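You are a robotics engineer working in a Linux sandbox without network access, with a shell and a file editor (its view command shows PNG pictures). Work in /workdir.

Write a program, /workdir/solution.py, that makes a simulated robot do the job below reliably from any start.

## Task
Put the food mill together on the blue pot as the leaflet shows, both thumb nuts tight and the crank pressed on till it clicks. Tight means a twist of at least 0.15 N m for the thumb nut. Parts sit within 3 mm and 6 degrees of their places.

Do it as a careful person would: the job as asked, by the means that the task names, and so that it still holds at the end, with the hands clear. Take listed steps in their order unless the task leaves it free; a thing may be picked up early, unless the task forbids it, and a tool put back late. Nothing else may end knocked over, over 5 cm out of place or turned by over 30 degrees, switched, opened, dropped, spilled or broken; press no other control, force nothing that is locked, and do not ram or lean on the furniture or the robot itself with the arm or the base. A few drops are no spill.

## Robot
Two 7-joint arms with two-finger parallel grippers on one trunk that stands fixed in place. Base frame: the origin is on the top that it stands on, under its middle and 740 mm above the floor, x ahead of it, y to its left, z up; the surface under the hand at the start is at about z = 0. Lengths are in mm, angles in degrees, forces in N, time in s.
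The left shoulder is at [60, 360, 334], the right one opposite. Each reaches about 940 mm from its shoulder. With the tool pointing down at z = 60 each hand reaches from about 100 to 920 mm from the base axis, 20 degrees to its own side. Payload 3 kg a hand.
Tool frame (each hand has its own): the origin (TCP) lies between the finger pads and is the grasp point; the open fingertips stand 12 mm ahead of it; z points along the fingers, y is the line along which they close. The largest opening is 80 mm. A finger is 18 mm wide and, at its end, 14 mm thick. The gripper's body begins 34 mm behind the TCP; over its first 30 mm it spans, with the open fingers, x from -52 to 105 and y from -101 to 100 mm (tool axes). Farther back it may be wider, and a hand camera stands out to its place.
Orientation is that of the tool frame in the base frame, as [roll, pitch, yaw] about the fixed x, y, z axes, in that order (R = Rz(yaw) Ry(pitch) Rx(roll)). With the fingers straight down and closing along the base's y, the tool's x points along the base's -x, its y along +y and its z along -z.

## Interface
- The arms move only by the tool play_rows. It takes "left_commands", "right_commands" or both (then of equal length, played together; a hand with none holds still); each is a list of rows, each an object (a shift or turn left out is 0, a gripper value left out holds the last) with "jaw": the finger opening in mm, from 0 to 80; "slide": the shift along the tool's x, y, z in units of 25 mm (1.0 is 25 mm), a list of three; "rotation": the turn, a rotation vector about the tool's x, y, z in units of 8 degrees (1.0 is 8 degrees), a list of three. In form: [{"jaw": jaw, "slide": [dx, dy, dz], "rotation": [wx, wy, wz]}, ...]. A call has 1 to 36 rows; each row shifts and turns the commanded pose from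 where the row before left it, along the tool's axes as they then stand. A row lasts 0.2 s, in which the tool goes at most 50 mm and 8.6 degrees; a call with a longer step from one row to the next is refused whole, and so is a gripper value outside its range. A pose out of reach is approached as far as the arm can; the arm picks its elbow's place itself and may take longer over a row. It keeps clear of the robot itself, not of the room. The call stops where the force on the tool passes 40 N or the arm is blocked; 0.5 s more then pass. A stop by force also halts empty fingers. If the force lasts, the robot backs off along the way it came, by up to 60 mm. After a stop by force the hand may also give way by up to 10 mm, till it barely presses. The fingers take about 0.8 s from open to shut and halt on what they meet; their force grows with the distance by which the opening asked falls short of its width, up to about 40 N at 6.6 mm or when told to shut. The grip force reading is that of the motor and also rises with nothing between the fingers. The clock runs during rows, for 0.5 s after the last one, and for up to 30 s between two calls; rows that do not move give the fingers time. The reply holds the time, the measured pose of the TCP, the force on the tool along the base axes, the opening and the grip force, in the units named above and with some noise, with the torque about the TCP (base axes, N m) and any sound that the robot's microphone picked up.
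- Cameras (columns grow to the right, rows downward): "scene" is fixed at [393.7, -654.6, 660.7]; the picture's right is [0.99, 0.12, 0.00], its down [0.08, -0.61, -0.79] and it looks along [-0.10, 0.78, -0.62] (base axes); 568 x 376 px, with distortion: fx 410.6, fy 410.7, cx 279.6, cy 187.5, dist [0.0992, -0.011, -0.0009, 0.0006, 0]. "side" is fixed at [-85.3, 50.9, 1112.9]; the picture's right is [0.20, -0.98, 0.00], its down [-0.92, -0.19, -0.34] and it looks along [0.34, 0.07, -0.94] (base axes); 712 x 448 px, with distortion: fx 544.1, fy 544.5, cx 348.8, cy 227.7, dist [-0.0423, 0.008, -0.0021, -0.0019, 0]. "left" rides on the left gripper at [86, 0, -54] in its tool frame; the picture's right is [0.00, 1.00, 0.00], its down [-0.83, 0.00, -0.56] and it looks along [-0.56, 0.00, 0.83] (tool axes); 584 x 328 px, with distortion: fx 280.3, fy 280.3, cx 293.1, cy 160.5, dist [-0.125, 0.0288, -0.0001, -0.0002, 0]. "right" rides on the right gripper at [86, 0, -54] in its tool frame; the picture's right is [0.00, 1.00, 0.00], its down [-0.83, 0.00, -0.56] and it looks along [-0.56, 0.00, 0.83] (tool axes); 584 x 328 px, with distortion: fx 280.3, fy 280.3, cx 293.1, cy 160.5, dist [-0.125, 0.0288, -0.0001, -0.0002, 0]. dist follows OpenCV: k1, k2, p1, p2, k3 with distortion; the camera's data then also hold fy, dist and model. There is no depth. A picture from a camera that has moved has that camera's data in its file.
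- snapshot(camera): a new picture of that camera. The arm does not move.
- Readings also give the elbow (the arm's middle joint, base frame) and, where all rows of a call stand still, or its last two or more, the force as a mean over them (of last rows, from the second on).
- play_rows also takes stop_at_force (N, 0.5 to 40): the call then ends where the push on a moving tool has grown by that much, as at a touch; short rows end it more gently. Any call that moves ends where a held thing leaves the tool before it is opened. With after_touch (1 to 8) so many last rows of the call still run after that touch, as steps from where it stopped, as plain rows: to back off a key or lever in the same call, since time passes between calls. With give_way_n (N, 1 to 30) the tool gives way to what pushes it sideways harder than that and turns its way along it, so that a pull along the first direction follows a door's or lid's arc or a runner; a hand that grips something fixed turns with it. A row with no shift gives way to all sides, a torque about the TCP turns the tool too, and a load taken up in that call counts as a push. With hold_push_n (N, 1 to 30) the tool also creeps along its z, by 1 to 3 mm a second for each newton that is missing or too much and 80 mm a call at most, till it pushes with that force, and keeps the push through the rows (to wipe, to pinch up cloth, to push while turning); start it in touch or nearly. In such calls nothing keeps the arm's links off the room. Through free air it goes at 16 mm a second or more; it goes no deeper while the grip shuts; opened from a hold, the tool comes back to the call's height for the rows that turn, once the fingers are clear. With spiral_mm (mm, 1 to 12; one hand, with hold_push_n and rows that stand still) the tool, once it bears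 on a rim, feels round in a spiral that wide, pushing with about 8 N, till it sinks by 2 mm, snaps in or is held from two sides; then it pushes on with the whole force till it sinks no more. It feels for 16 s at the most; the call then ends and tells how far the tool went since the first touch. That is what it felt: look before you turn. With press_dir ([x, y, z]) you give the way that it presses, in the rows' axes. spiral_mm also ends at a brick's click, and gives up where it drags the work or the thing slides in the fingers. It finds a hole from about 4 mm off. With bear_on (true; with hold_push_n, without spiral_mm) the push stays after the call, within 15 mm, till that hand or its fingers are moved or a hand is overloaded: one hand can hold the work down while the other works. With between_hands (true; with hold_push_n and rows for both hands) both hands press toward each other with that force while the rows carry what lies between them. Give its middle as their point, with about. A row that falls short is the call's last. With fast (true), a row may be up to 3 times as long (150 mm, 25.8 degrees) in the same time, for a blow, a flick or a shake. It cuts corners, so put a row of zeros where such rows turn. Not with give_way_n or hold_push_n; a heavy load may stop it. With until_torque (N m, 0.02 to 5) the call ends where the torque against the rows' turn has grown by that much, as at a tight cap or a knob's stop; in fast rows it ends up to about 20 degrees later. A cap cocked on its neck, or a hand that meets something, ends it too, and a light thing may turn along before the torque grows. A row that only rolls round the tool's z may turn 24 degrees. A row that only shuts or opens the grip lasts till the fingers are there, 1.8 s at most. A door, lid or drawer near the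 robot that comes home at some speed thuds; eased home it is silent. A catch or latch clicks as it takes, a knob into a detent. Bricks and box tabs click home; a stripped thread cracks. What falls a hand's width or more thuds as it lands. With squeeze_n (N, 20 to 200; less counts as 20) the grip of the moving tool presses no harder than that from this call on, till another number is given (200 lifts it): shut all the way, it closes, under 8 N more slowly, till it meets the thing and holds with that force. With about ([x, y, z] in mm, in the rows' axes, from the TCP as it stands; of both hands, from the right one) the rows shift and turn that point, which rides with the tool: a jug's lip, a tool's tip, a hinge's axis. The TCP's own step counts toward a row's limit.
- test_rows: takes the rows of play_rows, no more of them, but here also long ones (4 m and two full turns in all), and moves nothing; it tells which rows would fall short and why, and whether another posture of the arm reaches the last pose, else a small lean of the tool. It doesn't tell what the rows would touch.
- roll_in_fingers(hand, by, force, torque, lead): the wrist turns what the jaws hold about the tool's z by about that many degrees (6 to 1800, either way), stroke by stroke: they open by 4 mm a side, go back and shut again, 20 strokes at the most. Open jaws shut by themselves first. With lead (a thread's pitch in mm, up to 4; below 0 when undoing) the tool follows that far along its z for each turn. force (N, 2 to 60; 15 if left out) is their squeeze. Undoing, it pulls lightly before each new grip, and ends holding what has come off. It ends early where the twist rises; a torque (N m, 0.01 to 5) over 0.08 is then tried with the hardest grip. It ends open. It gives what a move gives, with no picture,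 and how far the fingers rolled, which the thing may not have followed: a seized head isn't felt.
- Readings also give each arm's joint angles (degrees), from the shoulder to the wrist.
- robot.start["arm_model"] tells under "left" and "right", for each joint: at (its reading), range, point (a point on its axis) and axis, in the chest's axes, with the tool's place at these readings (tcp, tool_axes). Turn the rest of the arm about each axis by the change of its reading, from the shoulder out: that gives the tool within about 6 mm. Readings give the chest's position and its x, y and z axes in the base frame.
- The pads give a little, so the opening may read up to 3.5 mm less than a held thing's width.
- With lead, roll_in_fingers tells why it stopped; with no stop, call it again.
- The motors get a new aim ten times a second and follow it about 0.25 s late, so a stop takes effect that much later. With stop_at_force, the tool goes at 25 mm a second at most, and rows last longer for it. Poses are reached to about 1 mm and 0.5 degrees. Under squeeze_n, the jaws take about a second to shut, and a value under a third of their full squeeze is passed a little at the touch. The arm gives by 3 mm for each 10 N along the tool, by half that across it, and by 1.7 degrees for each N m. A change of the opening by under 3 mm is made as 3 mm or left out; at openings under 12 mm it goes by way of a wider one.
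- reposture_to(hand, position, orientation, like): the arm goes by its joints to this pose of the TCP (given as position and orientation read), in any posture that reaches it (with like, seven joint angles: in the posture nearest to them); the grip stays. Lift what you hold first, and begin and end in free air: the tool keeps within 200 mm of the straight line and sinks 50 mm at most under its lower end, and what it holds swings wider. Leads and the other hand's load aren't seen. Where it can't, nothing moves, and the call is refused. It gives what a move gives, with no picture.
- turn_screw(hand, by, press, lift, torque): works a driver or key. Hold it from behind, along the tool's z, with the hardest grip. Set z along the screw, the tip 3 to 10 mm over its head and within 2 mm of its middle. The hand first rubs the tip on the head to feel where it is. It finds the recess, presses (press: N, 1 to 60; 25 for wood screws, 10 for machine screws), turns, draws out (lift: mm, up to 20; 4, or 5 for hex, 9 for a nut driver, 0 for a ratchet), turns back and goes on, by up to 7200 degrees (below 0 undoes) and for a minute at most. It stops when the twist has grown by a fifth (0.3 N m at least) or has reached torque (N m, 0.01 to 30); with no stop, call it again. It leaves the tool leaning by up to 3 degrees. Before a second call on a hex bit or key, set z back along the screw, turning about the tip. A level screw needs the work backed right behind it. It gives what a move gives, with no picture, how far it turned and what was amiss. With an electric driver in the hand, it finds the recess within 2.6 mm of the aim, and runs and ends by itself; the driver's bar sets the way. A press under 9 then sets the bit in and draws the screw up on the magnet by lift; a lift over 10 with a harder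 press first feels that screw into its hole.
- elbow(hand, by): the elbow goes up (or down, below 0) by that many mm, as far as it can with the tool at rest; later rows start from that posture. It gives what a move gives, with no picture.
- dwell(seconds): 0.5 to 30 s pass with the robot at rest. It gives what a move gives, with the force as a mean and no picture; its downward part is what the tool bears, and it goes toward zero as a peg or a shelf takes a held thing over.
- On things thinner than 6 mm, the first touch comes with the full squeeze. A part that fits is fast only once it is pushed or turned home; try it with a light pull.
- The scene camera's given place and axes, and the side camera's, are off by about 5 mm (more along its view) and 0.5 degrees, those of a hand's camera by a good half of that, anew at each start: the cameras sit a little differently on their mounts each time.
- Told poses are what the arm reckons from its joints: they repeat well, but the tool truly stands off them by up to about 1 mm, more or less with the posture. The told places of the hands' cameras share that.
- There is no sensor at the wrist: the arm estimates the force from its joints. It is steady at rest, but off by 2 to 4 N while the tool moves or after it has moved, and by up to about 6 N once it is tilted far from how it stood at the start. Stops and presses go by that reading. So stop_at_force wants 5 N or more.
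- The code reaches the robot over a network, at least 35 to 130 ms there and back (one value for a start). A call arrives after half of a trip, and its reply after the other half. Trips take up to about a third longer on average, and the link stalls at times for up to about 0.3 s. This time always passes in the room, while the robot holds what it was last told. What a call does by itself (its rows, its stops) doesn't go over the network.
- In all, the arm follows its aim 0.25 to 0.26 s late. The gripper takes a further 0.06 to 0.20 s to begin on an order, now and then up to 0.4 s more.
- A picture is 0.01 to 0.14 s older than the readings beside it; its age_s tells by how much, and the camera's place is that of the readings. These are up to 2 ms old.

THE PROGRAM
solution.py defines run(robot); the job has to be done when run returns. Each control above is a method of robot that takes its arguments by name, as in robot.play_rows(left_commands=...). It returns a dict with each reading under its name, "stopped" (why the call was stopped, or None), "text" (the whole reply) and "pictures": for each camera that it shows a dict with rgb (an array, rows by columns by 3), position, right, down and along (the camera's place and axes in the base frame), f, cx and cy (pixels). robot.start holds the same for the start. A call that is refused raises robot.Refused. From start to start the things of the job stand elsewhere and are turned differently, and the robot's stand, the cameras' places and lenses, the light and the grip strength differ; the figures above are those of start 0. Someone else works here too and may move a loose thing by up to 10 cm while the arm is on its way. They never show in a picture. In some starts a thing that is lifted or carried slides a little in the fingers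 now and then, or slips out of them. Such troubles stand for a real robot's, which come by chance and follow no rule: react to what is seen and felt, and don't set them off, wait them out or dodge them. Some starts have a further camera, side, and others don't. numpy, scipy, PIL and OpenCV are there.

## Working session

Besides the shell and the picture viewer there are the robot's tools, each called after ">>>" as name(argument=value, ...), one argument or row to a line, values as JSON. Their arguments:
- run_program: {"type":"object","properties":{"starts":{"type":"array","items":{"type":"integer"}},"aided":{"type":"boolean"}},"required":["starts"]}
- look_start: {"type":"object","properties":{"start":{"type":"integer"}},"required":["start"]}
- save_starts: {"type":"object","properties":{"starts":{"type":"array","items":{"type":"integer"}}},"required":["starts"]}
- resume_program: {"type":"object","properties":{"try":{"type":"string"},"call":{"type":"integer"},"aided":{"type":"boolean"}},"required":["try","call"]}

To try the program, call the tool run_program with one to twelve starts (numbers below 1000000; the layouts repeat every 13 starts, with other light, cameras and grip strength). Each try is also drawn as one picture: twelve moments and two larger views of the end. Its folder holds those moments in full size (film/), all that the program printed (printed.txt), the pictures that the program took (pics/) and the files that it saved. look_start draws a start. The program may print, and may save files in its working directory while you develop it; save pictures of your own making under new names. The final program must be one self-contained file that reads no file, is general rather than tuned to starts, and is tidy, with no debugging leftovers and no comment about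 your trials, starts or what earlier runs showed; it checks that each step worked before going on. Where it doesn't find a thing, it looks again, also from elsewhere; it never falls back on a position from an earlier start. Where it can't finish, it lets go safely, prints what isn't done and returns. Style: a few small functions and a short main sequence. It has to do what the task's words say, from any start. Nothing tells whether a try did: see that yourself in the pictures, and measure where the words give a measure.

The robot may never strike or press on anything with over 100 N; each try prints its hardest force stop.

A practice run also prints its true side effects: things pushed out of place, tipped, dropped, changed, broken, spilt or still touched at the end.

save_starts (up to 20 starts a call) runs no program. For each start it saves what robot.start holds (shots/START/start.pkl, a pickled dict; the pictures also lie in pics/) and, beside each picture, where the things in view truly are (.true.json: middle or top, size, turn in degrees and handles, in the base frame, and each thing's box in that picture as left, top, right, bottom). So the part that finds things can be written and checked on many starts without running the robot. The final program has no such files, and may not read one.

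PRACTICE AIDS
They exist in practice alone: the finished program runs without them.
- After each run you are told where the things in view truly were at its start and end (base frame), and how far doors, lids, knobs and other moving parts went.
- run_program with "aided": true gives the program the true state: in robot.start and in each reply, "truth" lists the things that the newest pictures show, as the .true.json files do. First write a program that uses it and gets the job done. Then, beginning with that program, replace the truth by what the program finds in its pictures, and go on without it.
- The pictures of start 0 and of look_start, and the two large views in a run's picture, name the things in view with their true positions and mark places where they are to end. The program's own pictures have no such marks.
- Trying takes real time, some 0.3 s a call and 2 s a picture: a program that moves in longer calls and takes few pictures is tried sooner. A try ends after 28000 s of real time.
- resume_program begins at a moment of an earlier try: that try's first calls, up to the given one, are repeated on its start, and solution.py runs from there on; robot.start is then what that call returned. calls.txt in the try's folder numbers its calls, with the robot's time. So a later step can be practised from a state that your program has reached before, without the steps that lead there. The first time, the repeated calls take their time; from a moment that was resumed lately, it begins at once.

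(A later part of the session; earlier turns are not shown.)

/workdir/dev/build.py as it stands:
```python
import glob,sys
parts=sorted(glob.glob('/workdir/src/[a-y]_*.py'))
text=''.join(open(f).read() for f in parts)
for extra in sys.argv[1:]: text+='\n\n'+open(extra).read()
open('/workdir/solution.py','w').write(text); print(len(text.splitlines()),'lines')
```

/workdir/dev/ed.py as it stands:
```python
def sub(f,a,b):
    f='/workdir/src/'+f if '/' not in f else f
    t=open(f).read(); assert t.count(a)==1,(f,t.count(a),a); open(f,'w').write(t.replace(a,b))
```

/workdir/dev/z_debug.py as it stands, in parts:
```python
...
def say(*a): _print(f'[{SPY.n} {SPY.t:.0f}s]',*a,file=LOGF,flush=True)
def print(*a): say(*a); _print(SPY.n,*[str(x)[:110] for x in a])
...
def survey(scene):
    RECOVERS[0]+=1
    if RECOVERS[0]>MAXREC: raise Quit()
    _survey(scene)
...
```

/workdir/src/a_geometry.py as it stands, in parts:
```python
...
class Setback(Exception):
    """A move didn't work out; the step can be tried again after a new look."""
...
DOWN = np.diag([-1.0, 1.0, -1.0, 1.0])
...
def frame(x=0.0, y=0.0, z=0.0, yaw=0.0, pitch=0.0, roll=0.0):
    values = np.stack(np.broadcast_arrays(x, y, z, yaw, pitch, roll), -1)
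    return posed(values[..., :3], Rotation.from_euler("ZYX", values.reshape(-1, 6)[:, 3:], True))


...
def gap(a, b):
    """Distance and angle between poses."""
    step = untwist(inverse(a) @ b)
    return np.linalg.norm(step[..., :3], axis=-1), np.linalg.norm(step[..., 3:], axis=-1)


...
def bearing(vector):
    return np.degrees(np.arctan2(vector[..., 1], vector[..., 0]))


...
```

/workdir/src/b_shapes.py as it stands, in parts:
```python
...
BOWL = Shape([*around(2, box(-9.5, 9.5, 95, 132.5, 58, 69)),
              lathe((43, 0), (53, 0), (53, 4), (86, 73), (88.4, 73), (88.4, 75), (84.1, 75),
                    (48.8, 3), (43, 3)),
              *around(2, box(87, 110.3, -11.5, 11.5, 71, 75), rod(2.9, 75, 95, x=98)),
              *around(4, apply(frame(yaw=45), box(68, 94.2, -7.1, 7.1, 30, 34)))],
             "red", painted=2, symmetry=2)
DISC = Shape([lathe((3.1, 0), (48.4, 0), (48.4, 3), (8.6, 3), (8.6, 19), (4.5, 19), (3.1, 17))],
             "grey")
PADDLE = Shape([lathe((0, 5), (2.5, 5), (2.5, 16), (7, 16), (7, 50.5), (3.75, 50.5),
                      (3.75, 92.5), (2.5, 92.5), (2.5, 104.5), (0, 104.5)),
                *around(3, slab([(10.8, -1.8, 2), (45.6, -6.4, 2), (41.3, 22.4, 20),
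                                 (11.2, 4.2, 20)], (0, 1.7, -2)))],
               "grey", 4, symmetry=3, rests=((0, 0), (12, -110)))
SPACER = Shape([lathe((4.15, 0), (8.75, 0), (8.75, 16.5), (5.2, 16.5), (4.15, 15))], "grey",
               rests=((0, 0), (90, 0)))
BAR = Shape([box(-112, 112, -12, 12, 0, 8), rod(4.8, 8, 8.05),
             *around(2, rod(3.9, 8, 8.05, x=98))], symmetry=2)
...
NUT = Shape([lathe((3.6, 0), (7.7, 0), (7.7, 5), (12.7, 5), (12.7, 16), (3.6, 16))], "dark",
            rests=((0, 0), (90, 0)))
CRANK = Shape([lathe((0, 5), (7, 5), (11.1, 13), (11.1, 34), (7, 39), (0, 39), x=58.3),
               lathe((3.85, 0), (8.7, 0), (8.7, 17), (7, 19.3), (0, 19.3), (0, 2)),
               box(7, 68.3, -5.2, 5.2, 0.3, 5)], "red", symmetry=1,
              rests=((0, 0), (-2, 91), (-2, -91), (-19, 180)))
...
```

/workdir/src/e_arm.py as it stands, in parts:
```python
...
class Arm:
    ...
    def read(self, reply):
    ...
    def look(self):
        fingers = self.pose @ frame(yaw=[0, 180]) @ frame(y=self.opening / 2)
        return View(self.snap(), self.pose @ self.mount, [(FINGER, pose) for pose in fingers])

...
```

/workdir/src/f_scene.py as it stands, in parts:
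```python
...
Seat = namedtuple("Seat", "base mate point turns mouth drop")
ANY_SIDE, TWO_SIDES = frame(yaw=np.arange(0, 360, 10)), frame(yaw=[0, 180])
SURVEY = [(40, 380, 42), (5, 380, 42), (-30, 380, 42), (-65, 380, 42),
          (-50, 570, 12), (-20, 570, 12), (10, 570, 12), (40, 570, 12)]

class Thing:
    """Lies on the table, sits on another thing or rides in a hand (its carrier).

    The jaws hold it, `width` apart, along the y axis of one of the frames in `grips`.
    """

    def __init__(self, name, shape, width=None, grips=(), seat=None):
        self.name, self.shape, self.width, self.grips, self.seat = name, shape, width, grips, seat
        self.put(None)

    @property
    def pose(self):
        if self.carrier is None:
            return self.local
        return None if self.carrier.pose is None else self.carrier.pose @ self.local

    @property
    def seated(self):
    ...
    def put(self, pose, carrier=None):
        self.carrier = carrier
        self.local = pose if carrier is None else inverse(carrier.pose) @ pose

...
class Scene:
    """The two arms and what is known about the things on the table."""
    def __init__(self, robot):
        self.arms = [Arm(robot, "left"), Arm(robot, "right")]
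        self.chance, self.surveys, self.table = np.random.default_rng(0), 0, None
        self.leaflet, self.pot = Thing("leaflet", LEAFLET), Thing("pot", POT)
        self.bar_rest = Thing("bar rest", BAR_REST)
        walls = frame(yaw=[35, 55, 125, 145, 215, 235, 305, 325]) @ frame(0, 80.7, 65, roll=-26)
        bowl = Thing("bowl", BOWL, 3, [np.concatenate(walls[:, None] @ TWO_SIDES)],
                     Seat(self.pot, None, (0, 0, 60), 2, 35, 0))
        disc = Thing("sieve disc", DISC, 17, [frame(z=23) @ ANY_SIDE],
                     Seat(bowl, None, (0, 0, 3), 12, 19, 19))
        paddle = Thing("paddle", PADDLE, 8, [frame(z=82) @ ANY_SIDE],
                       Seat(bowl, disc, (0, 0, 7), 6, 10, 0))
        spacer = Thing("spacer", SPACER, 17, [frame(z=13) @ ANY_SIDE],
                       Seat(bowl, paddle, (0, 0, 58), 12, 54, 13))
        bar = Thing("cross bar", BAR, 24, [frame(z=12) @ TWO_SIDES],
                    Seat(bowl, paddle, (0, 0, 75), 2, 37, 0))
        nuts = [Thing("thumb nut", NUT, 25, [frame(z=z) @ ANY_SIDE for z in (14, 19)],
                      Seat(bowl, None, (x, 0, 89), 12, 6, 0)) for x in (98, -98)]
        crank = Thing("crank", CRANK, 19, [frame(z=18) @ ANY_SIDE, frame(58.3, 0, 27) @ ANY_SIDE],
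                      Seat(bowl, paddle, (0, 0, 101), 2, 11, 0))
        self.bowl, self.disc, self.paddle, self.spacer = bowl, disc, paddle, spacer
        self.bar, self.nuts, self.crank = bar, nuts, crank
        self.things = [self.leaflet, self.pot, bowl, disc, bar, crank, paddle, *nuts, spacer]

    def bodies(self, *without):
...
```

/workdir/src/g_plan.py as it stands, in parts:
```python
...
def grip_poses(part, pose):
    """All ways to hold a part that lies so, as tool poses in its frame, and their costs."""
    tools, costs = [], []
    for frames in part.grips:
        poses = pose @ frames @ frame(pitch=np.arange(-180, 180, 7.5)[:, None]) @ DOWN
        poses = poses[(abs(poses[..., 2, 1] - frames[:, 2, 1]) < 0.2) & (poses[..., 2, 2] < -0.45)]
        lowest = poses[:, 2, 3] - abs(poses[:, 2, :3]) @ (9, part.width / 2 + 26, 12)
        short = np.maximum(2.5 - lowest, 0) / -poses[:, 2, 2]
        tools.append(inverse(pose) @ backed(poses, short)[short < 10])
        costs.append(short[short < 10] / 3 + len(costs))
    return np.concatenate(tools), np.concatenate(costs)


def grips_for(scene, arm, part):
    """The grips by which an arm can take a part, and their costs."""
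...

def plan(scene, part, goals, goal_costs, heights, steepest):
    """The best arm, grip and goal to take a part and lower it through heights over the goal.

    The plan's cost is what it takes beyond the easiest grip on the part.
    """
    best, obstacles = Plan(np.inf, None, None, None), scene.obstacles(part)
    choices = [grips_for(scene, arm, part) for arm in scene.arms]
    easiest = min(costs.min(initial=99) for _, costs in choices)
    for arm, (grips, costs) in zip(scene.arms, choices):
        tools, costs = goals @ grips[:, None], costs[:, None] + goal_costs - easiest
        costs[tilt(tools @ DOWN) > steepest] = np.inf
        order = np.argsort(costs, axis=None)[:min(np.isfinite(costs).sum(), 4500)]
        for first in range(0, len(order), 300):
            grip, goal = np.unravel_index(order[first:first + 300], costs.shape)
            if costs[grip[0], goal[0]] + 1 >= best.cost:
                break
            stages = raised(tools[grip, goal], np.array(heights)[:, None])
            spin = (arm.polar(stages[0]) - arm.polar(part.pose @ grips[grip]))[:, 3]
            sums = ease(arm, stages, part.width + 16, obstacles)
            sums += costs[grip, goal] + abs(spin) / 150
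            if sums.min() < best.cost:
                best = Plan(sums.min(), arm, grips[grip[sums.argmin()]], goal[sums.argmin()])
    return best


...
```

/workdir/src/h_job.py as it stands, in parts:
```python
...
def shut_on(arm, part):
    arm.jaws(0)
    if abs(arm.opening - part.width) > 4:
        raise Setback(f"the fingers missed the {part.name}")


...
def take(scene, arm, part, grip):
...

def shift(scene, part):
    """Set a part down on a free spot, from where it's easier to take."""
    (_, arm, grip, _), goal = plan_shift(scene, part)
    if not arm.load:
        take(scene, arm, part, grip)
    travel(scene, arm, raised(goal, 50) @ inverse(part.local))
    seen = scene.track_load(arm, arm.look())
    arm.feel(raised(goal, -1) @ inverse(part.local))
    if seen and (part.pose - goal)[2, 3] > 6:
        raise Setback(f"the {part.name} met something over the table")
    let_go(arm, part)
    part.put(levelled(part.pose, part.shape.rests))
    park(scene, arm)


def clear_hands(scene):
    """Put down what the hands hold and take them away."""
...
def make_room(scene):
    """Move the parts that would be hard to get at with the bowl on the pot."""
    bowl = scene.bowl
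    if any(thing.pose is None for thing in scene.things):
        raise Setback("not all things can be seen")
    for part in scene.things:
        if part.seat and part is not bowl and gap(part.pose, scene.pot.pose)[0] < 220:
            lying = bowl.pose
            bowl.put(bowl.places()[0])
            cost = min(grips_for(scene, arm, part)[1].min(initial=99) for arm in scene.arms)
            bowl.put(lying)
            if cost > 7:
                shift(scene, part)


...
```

View /workdir/v/m.png

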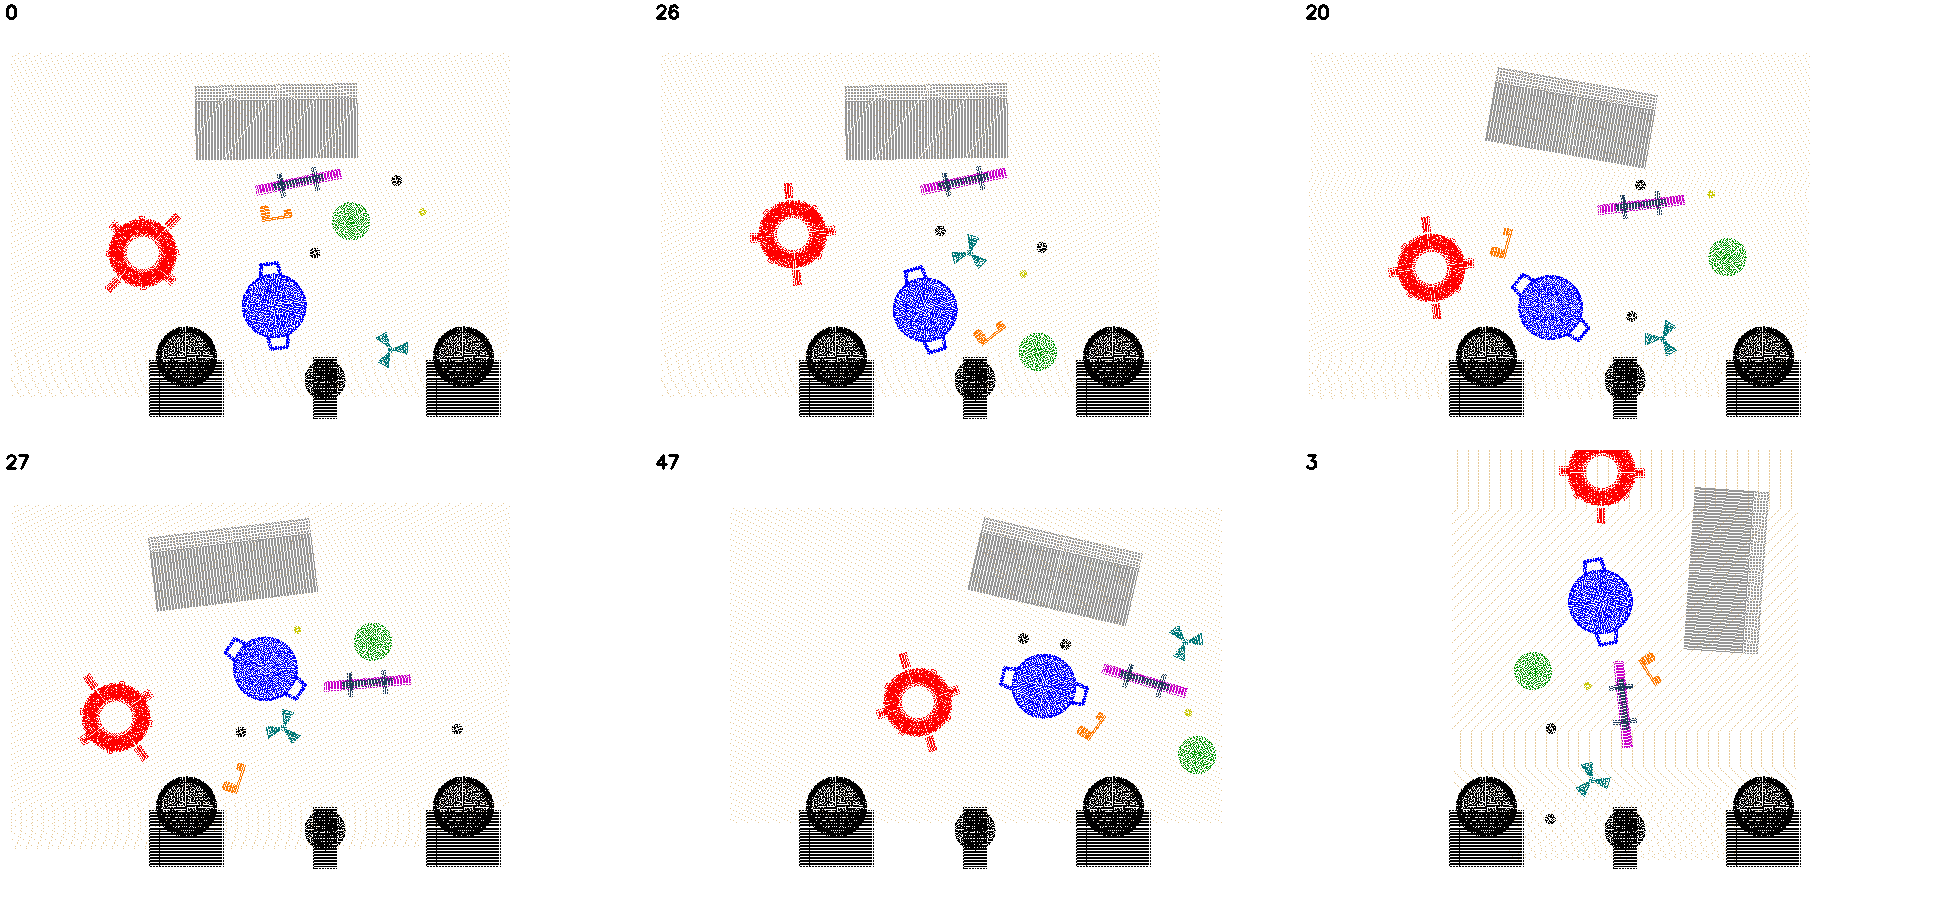

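```bash
cd /workdir && export OMP_NUM_THREADS=1 OPENBLAS_NUM_THREADS=1 && python - <<'E'
exec(open('dev/ed.py').read())
sub('f_scene.py','''    The jaws hold it, `width` apart, along the y axis of one of the frames in `grips`.
    """

    def __init__(self, name, shape, width=None, grips=(), seat=None):
        self.name, self.shape, self.width, self.grips, self.seat = name, shape, width, grips, seat
        self.put(None)
''','''    The jaws hold it, one of `widths` apart, along the y axis of one of the frames in `grips`,
    which lists them by their cost.
    """

    def __init__(self, name, shape, widths=(0,), grips=None, seat=None):
        self.name, self.shape, self.grips, self.seat = name, shape, grips, seat
        self.widths, self.width = np.array(widths), max(widths)
        self.put(None)
''')
sub('f_scene.py','''        walls = frame(yaw=[35, 55, 125, 145, 215, 235, 305, 325]) @ frame(0, 80.7, 65, roll=-26)
        bowl = Thing("bowl", BOWL, 3, [np.concatenate(walls[:, None] @ TWO_SIDES)],
                     Seat(self.pot, None, (0, 0, 60), 2, 35, 0))
        disc = Thing("sieve disc", DISC, 17, [frame(z=23) @ ANY_SIDE],
                     Seat(bowl, None, (0, 0, 3), 12, 19, 19))
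        paddle = Thing("paddle", PADDLE, 8, [frame(z=82) @ ANY_SIDE],
                       Seat(bowl, disc, (0, 0, 7), 6, 10, 0))
        spacer = Thing("spacer", SPACER, 17, [frame(z=13) @ ANY_SIDE],
                       Seat(bowl, paddle, (0, 0, 58), 12, 54, 13))
        bar = Thing("cross bar", BAR, 24, [frame(z=12) @ TWO_SIDES],
                    Seat(bowl, paddle, (0, 0, 75), 2, 37, 0))
        nuts = [Thing("thumb nut", NUT, 25, [frame(z=z) @ ANY_SIDE for z in (14, 19)],
                      Seat(bowl, None, (x, 0, 89), 12, 6, 0)) for x in (98, -98)]
        crank = Thing("crank", CRANK, 19, [frame(z=18) @ ANY_SIDE, frame(58.3, 0, 27) @ ANY_SIDE],
                      Seat(bowl, paddle, (0, 0, 101), 2, 11, 0))
''','''        walls = frame(yaw=[35, 55, 125, 145, 215, 235, 305, 325]) @ frame(0, 80.7, 65, roll=-26)
        bowl = Thing("bowl", BOWL, [3], {0: both_ways(walls)},
                     Seat(self.pot, None, (0, 0, 60), 2, 35, 0))
        disc = Thing("sieve disc", DISC, [17], {0: any_side(z=23)},
                     Seat(bowl, None, (0, 0, 3), 12, 19, 19))
        paddle = Thing("paddle", PADDLE, [8], {0: any_side(z=82)},
                       Seat(bowl, disc, (0, 0, 7), 6, 10, 0))
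        spacer = Thing("spacer", SPACER, [17], {0: any_side(z=13)},
                       Seat(bowl, paddle, (0, 0, 58), 12, 54, 13))
        bar = Thing("cross bar", BAR, [24], {0: both_ways(frame(z=[12])),
                                             20: both_ways(frame(x=[-70, -25, 25, 70], z=12)),
                                             30: both_ways(frame(y=[1, -1], z=10, roll=[-12, 12]))},
                    Seat(bowl, paddle, (0, 0, 75), 2, 37, 0))
        nuts = [Thing("thumb nut", NUT, [25], {0: any_side(z=14), 1: any_side(z=19)},
                      Seat(bowl, None, (x, 0, 89), 12, 6, 0)) for x in (98, -98)]
        crank = Thing("crank", CRANK, [19, 5], {0: any_side(z=18), 1: any_side(x=58.3, z=27),
                                                20: frame(30, 0, 2.65, roll=[90, -90])},
                      Seat(bowl, paddle, (0, 0, 101), 2, 11, 0))
''')
sub('f_scene.py','''ANY_SIDE, TWO_SIDES = frame(yaw=np.arange(0, 360, 10)), frame(yaw=[0, 180])
''','')
sub('f_scene.py','''class Thing:
''','''def any_side(x=0, z=0):
    return frame(x, 0, z, np.arange(0, 360, 10))


def both_ways(frames):
    return np.concatenate([frames, frames @ frame(yaw=180)])


class Thing:
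''')
sub('g_plan.py','''    for frames in part.grips:
        poses = pose @ frames @ frame(pitch=np.arange(-180, 180, 7.5)[:, None]) @ DOWN
        poses = poses[(abs(poses[..., 2, 1] - frames[:, 2, 1]) < 0.2) & (poses[..., 2, 2] < -0.45)]
''','''    for cost, frames in part.grips.items():
        poses = pose @ frames @ frame(pitch=np.arange(-180, 180, 7.5)[:, None]) @ DOWN
        slant = np.minimum(abs(poses[..., 2, 1]), abs(poses[..., 2, 1] - frames[:, 2, 1]))
        poses = poses[(slant < 0.2) & (poses[..., 2, 2] < -0.45)]
''')
sub('g_plan.py',"short[short < 10] / 3 + len(costs))","short[short < 10] / 3 + cost)")
sub('g_plan.py','''def plan(scene, part, goals''','''def easiest_grip(scene, part):
    """The cost of taking a part, 99 if no arm can."""
    return min(grips_for(scene, arm, part)[1].min(initial=99) for arm in scene.arms)


def hindrance(scene, part):
    """The part itself if an arm can take it, else the nearest loose part that one can take."""
    near = {other: gap(other.pose, part.pose)[0] for other in scene.things
            if other.seat and not other.seated and other.pose is not None}
    return next((other for other in sorted(near, key=near.get)
                 if near[other] < 160 and easiest_grip(scene, other) < 99), part)


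def plan(scene, part, goals''')
sub('h_job.py',"    if abs(arm.opening - part.width) > 4:","    if abs(arm.opening - part.widths).min() > 4:")
sub('h_job.py',"            cost = min(grips_for(scene, arm, part)[1].min(initial=99) for arm in scene.arms)\n","            cost = easiest_grip(scene, part)\n")
sub('h_job.py','''            if cost > 7:
                shift(scene, part)''','''            if cost > 7:
                shift(scene, hindrance(scene, part))''')
sub('h_job.py','''        shift(scene, part)
    raise Setback(f"no arm can bring''','''        shift(scene, hindrance(scene, part))
    raise Setback(f"no arm can bring''')
E
grep -n "ANY_SIDE\|TWO_SIDES" src/*.py dev/z_debug.py dev/fake.py
for s in 0 20 26; do timeout 500 python -u dev/rand.py $s $((s+1)); done > v/rc.txt 2>&1 &
for s in 27 47; do timeout 500 python -u dev/rand.py $s $((s+1)); done > v/rd.txt 2>&1; wait; cat v/rc.txt v/rd.txt
```

```text
layout 0 0
    stroke left 224 (r356 z160 s111 l15)
    (overhead carry) thumb nut
    stroke right 144 (r601 z160 s121 l-15)
    crank seat 0.6s None
    crank shift 1.8s 21.3 right (r644 z19 s137 l-31) -> (r449 z32 s102 l60)
layout 20 7
    sieve disc seat 17.5s None
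    sieve disc shift 4.5s 7.1 left (r678 z23 s-124 l0) -> (r488 z23 s-130 l0)
    thumb nut seat 13.3s 12.6 right (r358 z19 s100 l-30) -> (r618 z168 s6 l-30)
    thumb nut shift 5.1s 5.2 left (r392 z16 s47 l15) -> (r457 z16 s64 l15)
    thumb nut seat 19.8s 31.0 right (r640 z16 s4 l-15) -> (r617 z165 s6 l-15)
    thumb nut shift 10.4s 2.2 left (r456 z14 s-46 l0) -> (r456 z14 s-46 l0)
    thumb nut seat 21.0s 31.0 right (r640 z16 s4 l-15) -> (r617 z165 s6 l-15)
    (overhead carry) thumb nut
    stroke right 48 (r618 z161 s41 l-30)
    crank seat 0.3s None
    crank shift 0.7s 18.5 left (r275 z19 s-100 l-31) -> (r411 z32 s-56 l60)
    (overhead carry) crank
layout 26 0
    crank shift 0.3s None
    crank shift 0.8s 15.1 right (r313 z18 s-34 l16) -> (r433 z18 s-61 l16)
    sieve disc seat 2.9s None
    sieve disc shift 2.1s 10.3 left (r524 z23 s33 l8) -> (r572 z23 s14 l8)
    (overhead carry) sieve disc
    spacer seat 13.8s 6.9 right (r320 z17 s-36 l30) -> (r506 z135 s-59 l30)
    stroke left 224 (r358 z160 s111 l15)
    thumb nut seat 19.0s 7.4 right (r340 z19 s-79 l45) -> (r591 z168 s-84 l45)
    stroke right 128 (r591 z160 s105 l-15)
    crank seat 0.4s None
    crank shift 0.7s 12.2 right (r490 z19 s117 l-31) -> (r420 z31 s109 l60)
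layout 27 1
    spacer shift 5.5s 6.4 right (r632 z17 s-59 l30) -> (r599 z17 s-39 l30)
    crank seat 0.4s None
    crank shift 0.4s None
    crank shift 0.7s 15.0 right (r585 z18 s-101 l32) -> (r544 z18 s-122 l32)
    crank seat 0.6s None
    crank shift 1.5s 15.6 right (r585 z19 s148 l-31) -> (r574 z31 s153 l60)
    (overhead carry) crank
layout 47 8
    cross bar shift 2.5s 19.5 right (r338 z26 s87 l22) -> (r806 z15 s136 l22)
    (overhead carry) cross bar
    thumb nut shift 10.3s 5.3 right (r441 z19 s-35 l15) -> (r597 z19 s-20 l15)
    sieve disc seat 8.3s None
    sieve disc shift 3.1s 8.8 right (r256 z23 s1 l38) -> (r573 z23 s-1 l38)
    crank seat 0.2s None
    crank shift 0.2s None
    crank shift 0.2s None
    crank shift 0.2s None
    crank shift 0.2s None
    SETBACK no arm can move the crank
```

```bash
cd /workdir && export OMP_NUM_THREADS=1 OPENBLAS_NUM_THREADS=1 && cat > dev/x4.py <<'E'
def _run(robot):
    scene=Scene(robot); clear_hands(scene); scene.survey()
    k=int(round(scene.pot.pose[0,3]))%2
    bar,crank=scene.bar,scene.crank
    rolled=bar.grips[30]; far=both_ways(frame(x=[-70,70],z=12)); near=both_ways(frame(x=[-25,25],z=12))
    tests=[(bar,rolled,'rolled'),(bar,far,'far'),(crank,crank.grips[20],'flat')] if k else [(bar,far,'far'),(bar,near,'near'),(crank,crank.grips[20],'flat')]
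    for part,g,name in tests:
        part.grips={0:g}; print('TEST',part.name,name)
        try:
            clear_hands(scene); shift(scene,part); say('believed',part.pose[:3,3],bearing(part.pose[:3,0]))
        except Setback as e:
            print('Setback',e); clear_hands(scene); scene.survey()
        say([(x['name'],x['centre'],x.get('yaw'),x.get('tilt')) for x in SPY.truth if x['name'] in('cross bar','mill crank')])
_take=take
def take(scene,arm,part,grip):
    _take(scene,arm,part,grip)
    r=SPY.dwell(seconds=1); say('  load',r[arm.name+'_contact_force'],r[arm.name+'_ft_torque'],arm.opening); arm.look()
    say([(x['name'],x['centre'],x.get('yaw'),x.get('tilt')) for x in SPY.truth if x['name'] in('cross bar','mill crank')])
E
python dev/build.py dev/z_debug.py dev/x4.py
```

```text
1575 lines
```

>>> run_program(
  starts=[0,1,5,7,9,10],
  aided=true,
)

```text
start 0: the program ran to its end; ended at 418 s after 206 calls; force stops 0; side effects: none; picture: runs/045_start0/film.png
truly, at the start (base frame, mm): enamel pot middle [183.0, 148.0, 45.0], turned -98.0 degrees; mill bowl middle [364.0, 452.0, 48.0], turned 78.0 degrees; sieve disc middle [72.0, -135.0, 10.0], turned 88.0 degrees; mill paddle middle [326.0, -172.0, 52.0], turned -10.0 degrees; spacer sleeve middle [350.0, 93.0, 8.0], turned -25.0 degrees; cross bar middle [507.0, 53.0, 18.0], turned -80.0 degrees; thumb nut middle [356.0, 22.0, 8.0], turned 136.0 degrees; thumb nut middle [432.0, -220.0, 8.0], turned -8.0 degrees; mill crank middle [165.0, -17.0, 10.0], turned 36.0 degrees; leaflet middle [671.0, 127.0, 133.0], turned -89.0 degrees; bar rest middle [507.0, 53.0, 7.0], turned -80.0 degrees
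truly, at the end (base frame, mm): enamel pot middle [183.0, 148.0, 45.0], turned -98.0 degrees; mill bowl middle [364.0, 452.0, 48.0], turned 78.0 degrees; sieve disc middle [72.0, -135.0, 10.0], turned 88.0 degrees; mill paddle middle [326.0, -172.0, 52.0], turned -10.0 degrees; spacer sleeve middle [350.0, 93.0, 8.0], turned -25.0 degrees; cross bar middle [640.0, 620.0, 4.0], turned 45.0 degrees; thumb nut middle [356.0, 22.0, 8.0], turned 136.0 degrees; thumb nut middle [432.0, -220.0, 8.0], turned -8.0 degrees; mill crank middle [431.0, 181.0, 10.0], turned 0.0 degrees
55 TEST cross bar far
69 Setback the cross bar slipped out of the fingers
115 TEST cross bar near
131 Setback the cross bar met something over the table
181 TEST crank flat
206 END real 463 cpu 148

start 1: the program ran to its end; ended at 318 s after 159 calls; force stops 0; side effects: none; picture: runs/045_start1/film.png
truly, at the start (base frame, mm): enamel pot middle [405.0, 168.0, 45.0], turned -77.0 degrees; mill bowl middle [305.0, 513.0, 48.0], turned 21.0 degrees; sieve disc middle [158.0, -7.0, 10.0], turned -74.0 degrees; mill paddle middle [244.0, -284.0, 52.0], turned 62.0 degrees; spacer sleeve middle [299.0, -46.0, 8.0], turned -23.0 degrees; cross bar middle [416.0, -89.0, 18.0], turned -79.0 degrees; thumb nut middle [202.0, 157.0, 8.0], turned -1.0 degrees; thumb nut middle [494.0, -4.0, 8.0], turned 20.0 degrees; mill crank middle [304.0, -183.0, 10.0], turned 0.0 degrees; leaflet middle [689.0, 239.0, 133.0], turned -83.0 degrees; bar rest middle [416.0, -89.0, 7.0], turned -79.0 degrees
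truly, at the end (base frame, mm): enamel pot middle [405.0, 168.0, 45.0], turned -77.0 degrees; mill bowl middle [305.0, 513.0, 48.0], turned 21.0 degrees; sieve disc middle [158.0, -7.0, 10.0], turned -74.0 degrees; mill paddle middle [244.0, -284.0, 52.0], turned 62.0 degrees; spacer sleeve middle [299.0, -46.0, 8.0], turned -23.0 degrees; cross bar middle [637.0, -158.0, 4.0], turned -90.0 degrees; thumb nut middle [202.0, 157.0, 8.0], turned -1.0 degrees; thumb nut middle [494.0, -4.0, 8.0], turned 20.0 degrees; mill crank middle [495.0, -272.0, 10.0], turned 45.0 degrees
55 TEST cross bar rolled
78 TEST cross bar far
89 Setback the fingers missed the cross bar
136 TEST crank flat
159 END real 371 cpu 99

start 5: the program ran to its end; ended at 236 s after 121 calls; force stops 0; side effects: none; picture: runs/045_start5/film.png
truly, at the start (base frame, mm): enamel pot middle [473.0, -48.0, 45.0], turned -92.0 degrees; mill bowl middle [470.0, -321.0, 48.0], turned -107.0 degrees; sieve disc middle [654.0, 218.0, 10.0], turned 18.0 degrees; mill paddle middle [342.0, 388.0, 52.0], turned 149.0 degrees; spacer sleeve middle [444.0, 208.0, 8.0], turned -23.0 degrees; cross bar middle [350.0, 200.0, 18.0], turned 88.0 degrees; thumb nut middle [544.0, 224.0, 8.0], turned 57.0 degrees; thumb nut middle [610.0, 115.0, 8.0], turned 164.0 degrees; mill crank middle [601.0, 348.0, 10.0], turned -30.0 degrees; bar rest middle [350.0, 200.0, 7.0], turned 88.0 degrees; leaflet middle [182.0, -75.0, 133.0], turned 91.0 degrees
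truly, at the end (base frame, mm): enamel pot middle [473.0, -48.0, 45.0], turned -92.0 degrees; mill bowl middle [470.0, -321.0, 48.0], turned -107.0 degrees; sieve disc middle [654.0, 218.0, 10.0], turned 18.0 degrees; mill paddle middle [342.0, 388.0, 52.0], turned 149.0 degrees; spacer sleeve middle [444.0, 208.0, 8.0], turned -23.0 degrees; cross bar middle [639.0, -520.0, 4.0], turned 0.0 degrees; thumb nut middle [544.0, 224.0, 8.0], turned 57.0 degrees; thumb nut middle [610.0, 115.0, 8.0], turned 164.0 degrees; mill crank middle [587.0, 407.0, 10.0], turned -44.0 degrees
55 TEST cross bar far
80 TEST cross bar near
100 TEST crank flat
121 END real 260 cpu 52

start 7: the program ran to its end; ended at 318 s after 158 calls; force stops 0; side effects: none; picture: runs/045_start7/film.png
truly, at the start (base frame, mm): enamel pot middle [204.0, 196.0, 45.0], turned -83.0 degrees; mill bowl middle [290.0, 510.0, 48.0], turned -109.0 degrees; sieve disc middle [419.0, 220.0, 10.0], turned -162.0 degrees; mill paddle middle [293.0, -153.0, 52.0], turned -22.0 degrees; spacer sleeve middle [309.0, -312.0, 8.0], turned 102.0 degrees; cross bar middle [483.0, -76.0, 18.0], turned -89.0 degrees; thumb nut middle [396.0, -186.0, 8.0], turned 154.0 degrees; thumb nut middle [154.0, -173.0, 8.0], turned 94.0 degrees; mill crank middle [122.0, -19.0, 10.0], turned 135.0 degrees; leaflet middle [681.0, 139.0, 133.0], turned -100.0 degrees; bar rest middle [483.0, -76.0, 7.0], turned -89.0 degrees
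truly, at the end (base frame, mm): enamel pot middle [204.0, 196.0, 45.0], turned -83.0 degrees; mill bowl middle [290.0, 510.0, 48.0], turned -109.0 degrees; sieve disc middle [419.0, 220.0, 10.0], turned -162.0 degrees; mill paddle middle [293.0, -153.0, 52.0], turned -22.0 degrees; spacer sleeve middle [309.0, -312.0, 8.0], turned 102.0 degrees; cross bar middle [638.0, 620.0, 4.0], turned 0.0 degrees; thumb nut middle [396.0, -186.0, 8.0], turned 154.0 degrees; thumb nut middle [154.0, -173.0, 8.0], turned 94.0 degrees; mill crank middle [308.0, 39.0, 10.0], turned 180.0 degrees
55 TEST cross bar rolled
79 TEST cross bar far
89 Setback the fingers missed the cross bar
135 TEST crank flat
158 END real 380 cpu 106

start 9: the program ran to its end; ended at 370 s after 198 calls; force stops 0; side effects: none; picture: runs/045_start9/film.png
truly, at the start (base frame, mm): enamel pot middle [505.0, -18.0, 45.0], turned 3.0 degrees; mill bowl middle [441.0, -409.0, 48.0], turned -144.0 degrees; sieve disc middle [717.0, 91.0, 10.0], turned -154.0 degrees; mill paddle middle [504.0, 375.0, 52.0], turned -88.0 degrees; spacer sleeve middle [391.0, 147.0, 8.0], turned 61.0 degrees; cross bar middle [321.0, 171.0, 18.0], turned 90.0 degrees; thumb nut middle [386.0, 26.0, 8.0], turned -9.0 degrees; thumb nut middle [646.0, 197.0, 8.0], turned 25.0 degrees; mill crank middle [394.0, 389.0, 10.0], turned -138.0 degrees; bar rest middle [321.0, 171.0, 7.0], turned 90.0 degrees
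truly, at the end (base frame, mm): enamel pot middle [505.0, -18.0, 45.0], turned 3.0 degrees; mill bowl middle [441.0, -409.0, 48.0], turned -144.0 degrees; sieve disc middle [717.0, 91.0, 10.0], turned -154.0 degrees; mill paddle middle [504.0, 375.0, 52.0], turned -88.0 degrees; spacer sleeve middle [391.0, 147.0, 8.0], turned 61.0 degrees; cross bar middle [321.0, 171.0, 18.0], turned 90.0 degrees; thumb nut middle [386.0, 26.0, 8.0], turned -9.0 degrees; thumb nut middle [646.0, 197.0, 8.0], turned 25.0 degrees; mill crank middle [402.0, 380.0, 10.0], turned -153.0 degrees
55 TEST cross bar far
55 Setback no arm can move the cross bar
97 TEST cross bar near
97 Setback no arm can move the cross bar
139 TEST crank flat
151 Setback the crank slipped out of the fingers
198 END real 433 cpu 159

start 10: the program ran to its end; ended at 244 s after 121 calls; force stops 0; side effects: none; picture: runs/045_start10/film.png
truly, at the start (base frame, mm): enamel pot middle [318.0, -279.0, 45.0], turned 2.0 degrees; mill bowl middle [390.0, 38.0, 48.0], turned -167.0 degrees; sieve disc middle [200.0, -615.0, 10.0], turned 151.0 degrees; mill paddle middle [391.0, -683.0, 52.0], turned 165.0 degrees; spacer sleeve middle [521.0, -163.0, 8.0], turned -48.0 degrees; cross bar middle [472.0, -461.0, 18.0], turned -92.0 degrees; thumb nut middle [438.0, -213.0, 8.0], turned -123.0 degrees; thumb nut middle [551.0, -552.0, 8.0], turned 123.0 degrees; mill crank middle [290.0, -487.0, 10.0], turned 174.0 degrees; leaflet middle [686.0, -140.0, 133.0], turned -82.0 degrees; bar rest middle [472.0, -461.0, 7.0], turned -92.0 degrees
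truly, at the end (base frame, mm): enamel pot middle [318.0, -279.0, 45.0], turned 2.0 degrees; mill bowl middle [390.0, 38.0, 48.0], turned -167.0 degrees; sieve disc middle [200.0, -615.0, 10.0], turned 151.0 degrees; mill paddle middle [391.0, -683.0, 52.0], turned 165.0 degrees; spacer sleeve middle [521.0, -163.0, 8.0], turned -48.0 degrees; cross bar middle [520.0, 260.0, 4.0], turned -45.0 degrees; thumb nut middle [438.0, -213.0, 8.0], turned -123.0 degrees; thumb nut middle [551.0, -552.0, 8.0], turned 123.0 degrees; mill crank middle [604.0, -766.0, 10.0], turned -135.0 degrees; scrap tray middle [375.0, 930.0, 13.0], turned -90.0 degrees
55 TEST cross bar far
79 TEST cross bar near
102 TEST crank flat
121 END real 251 cpu 47
```

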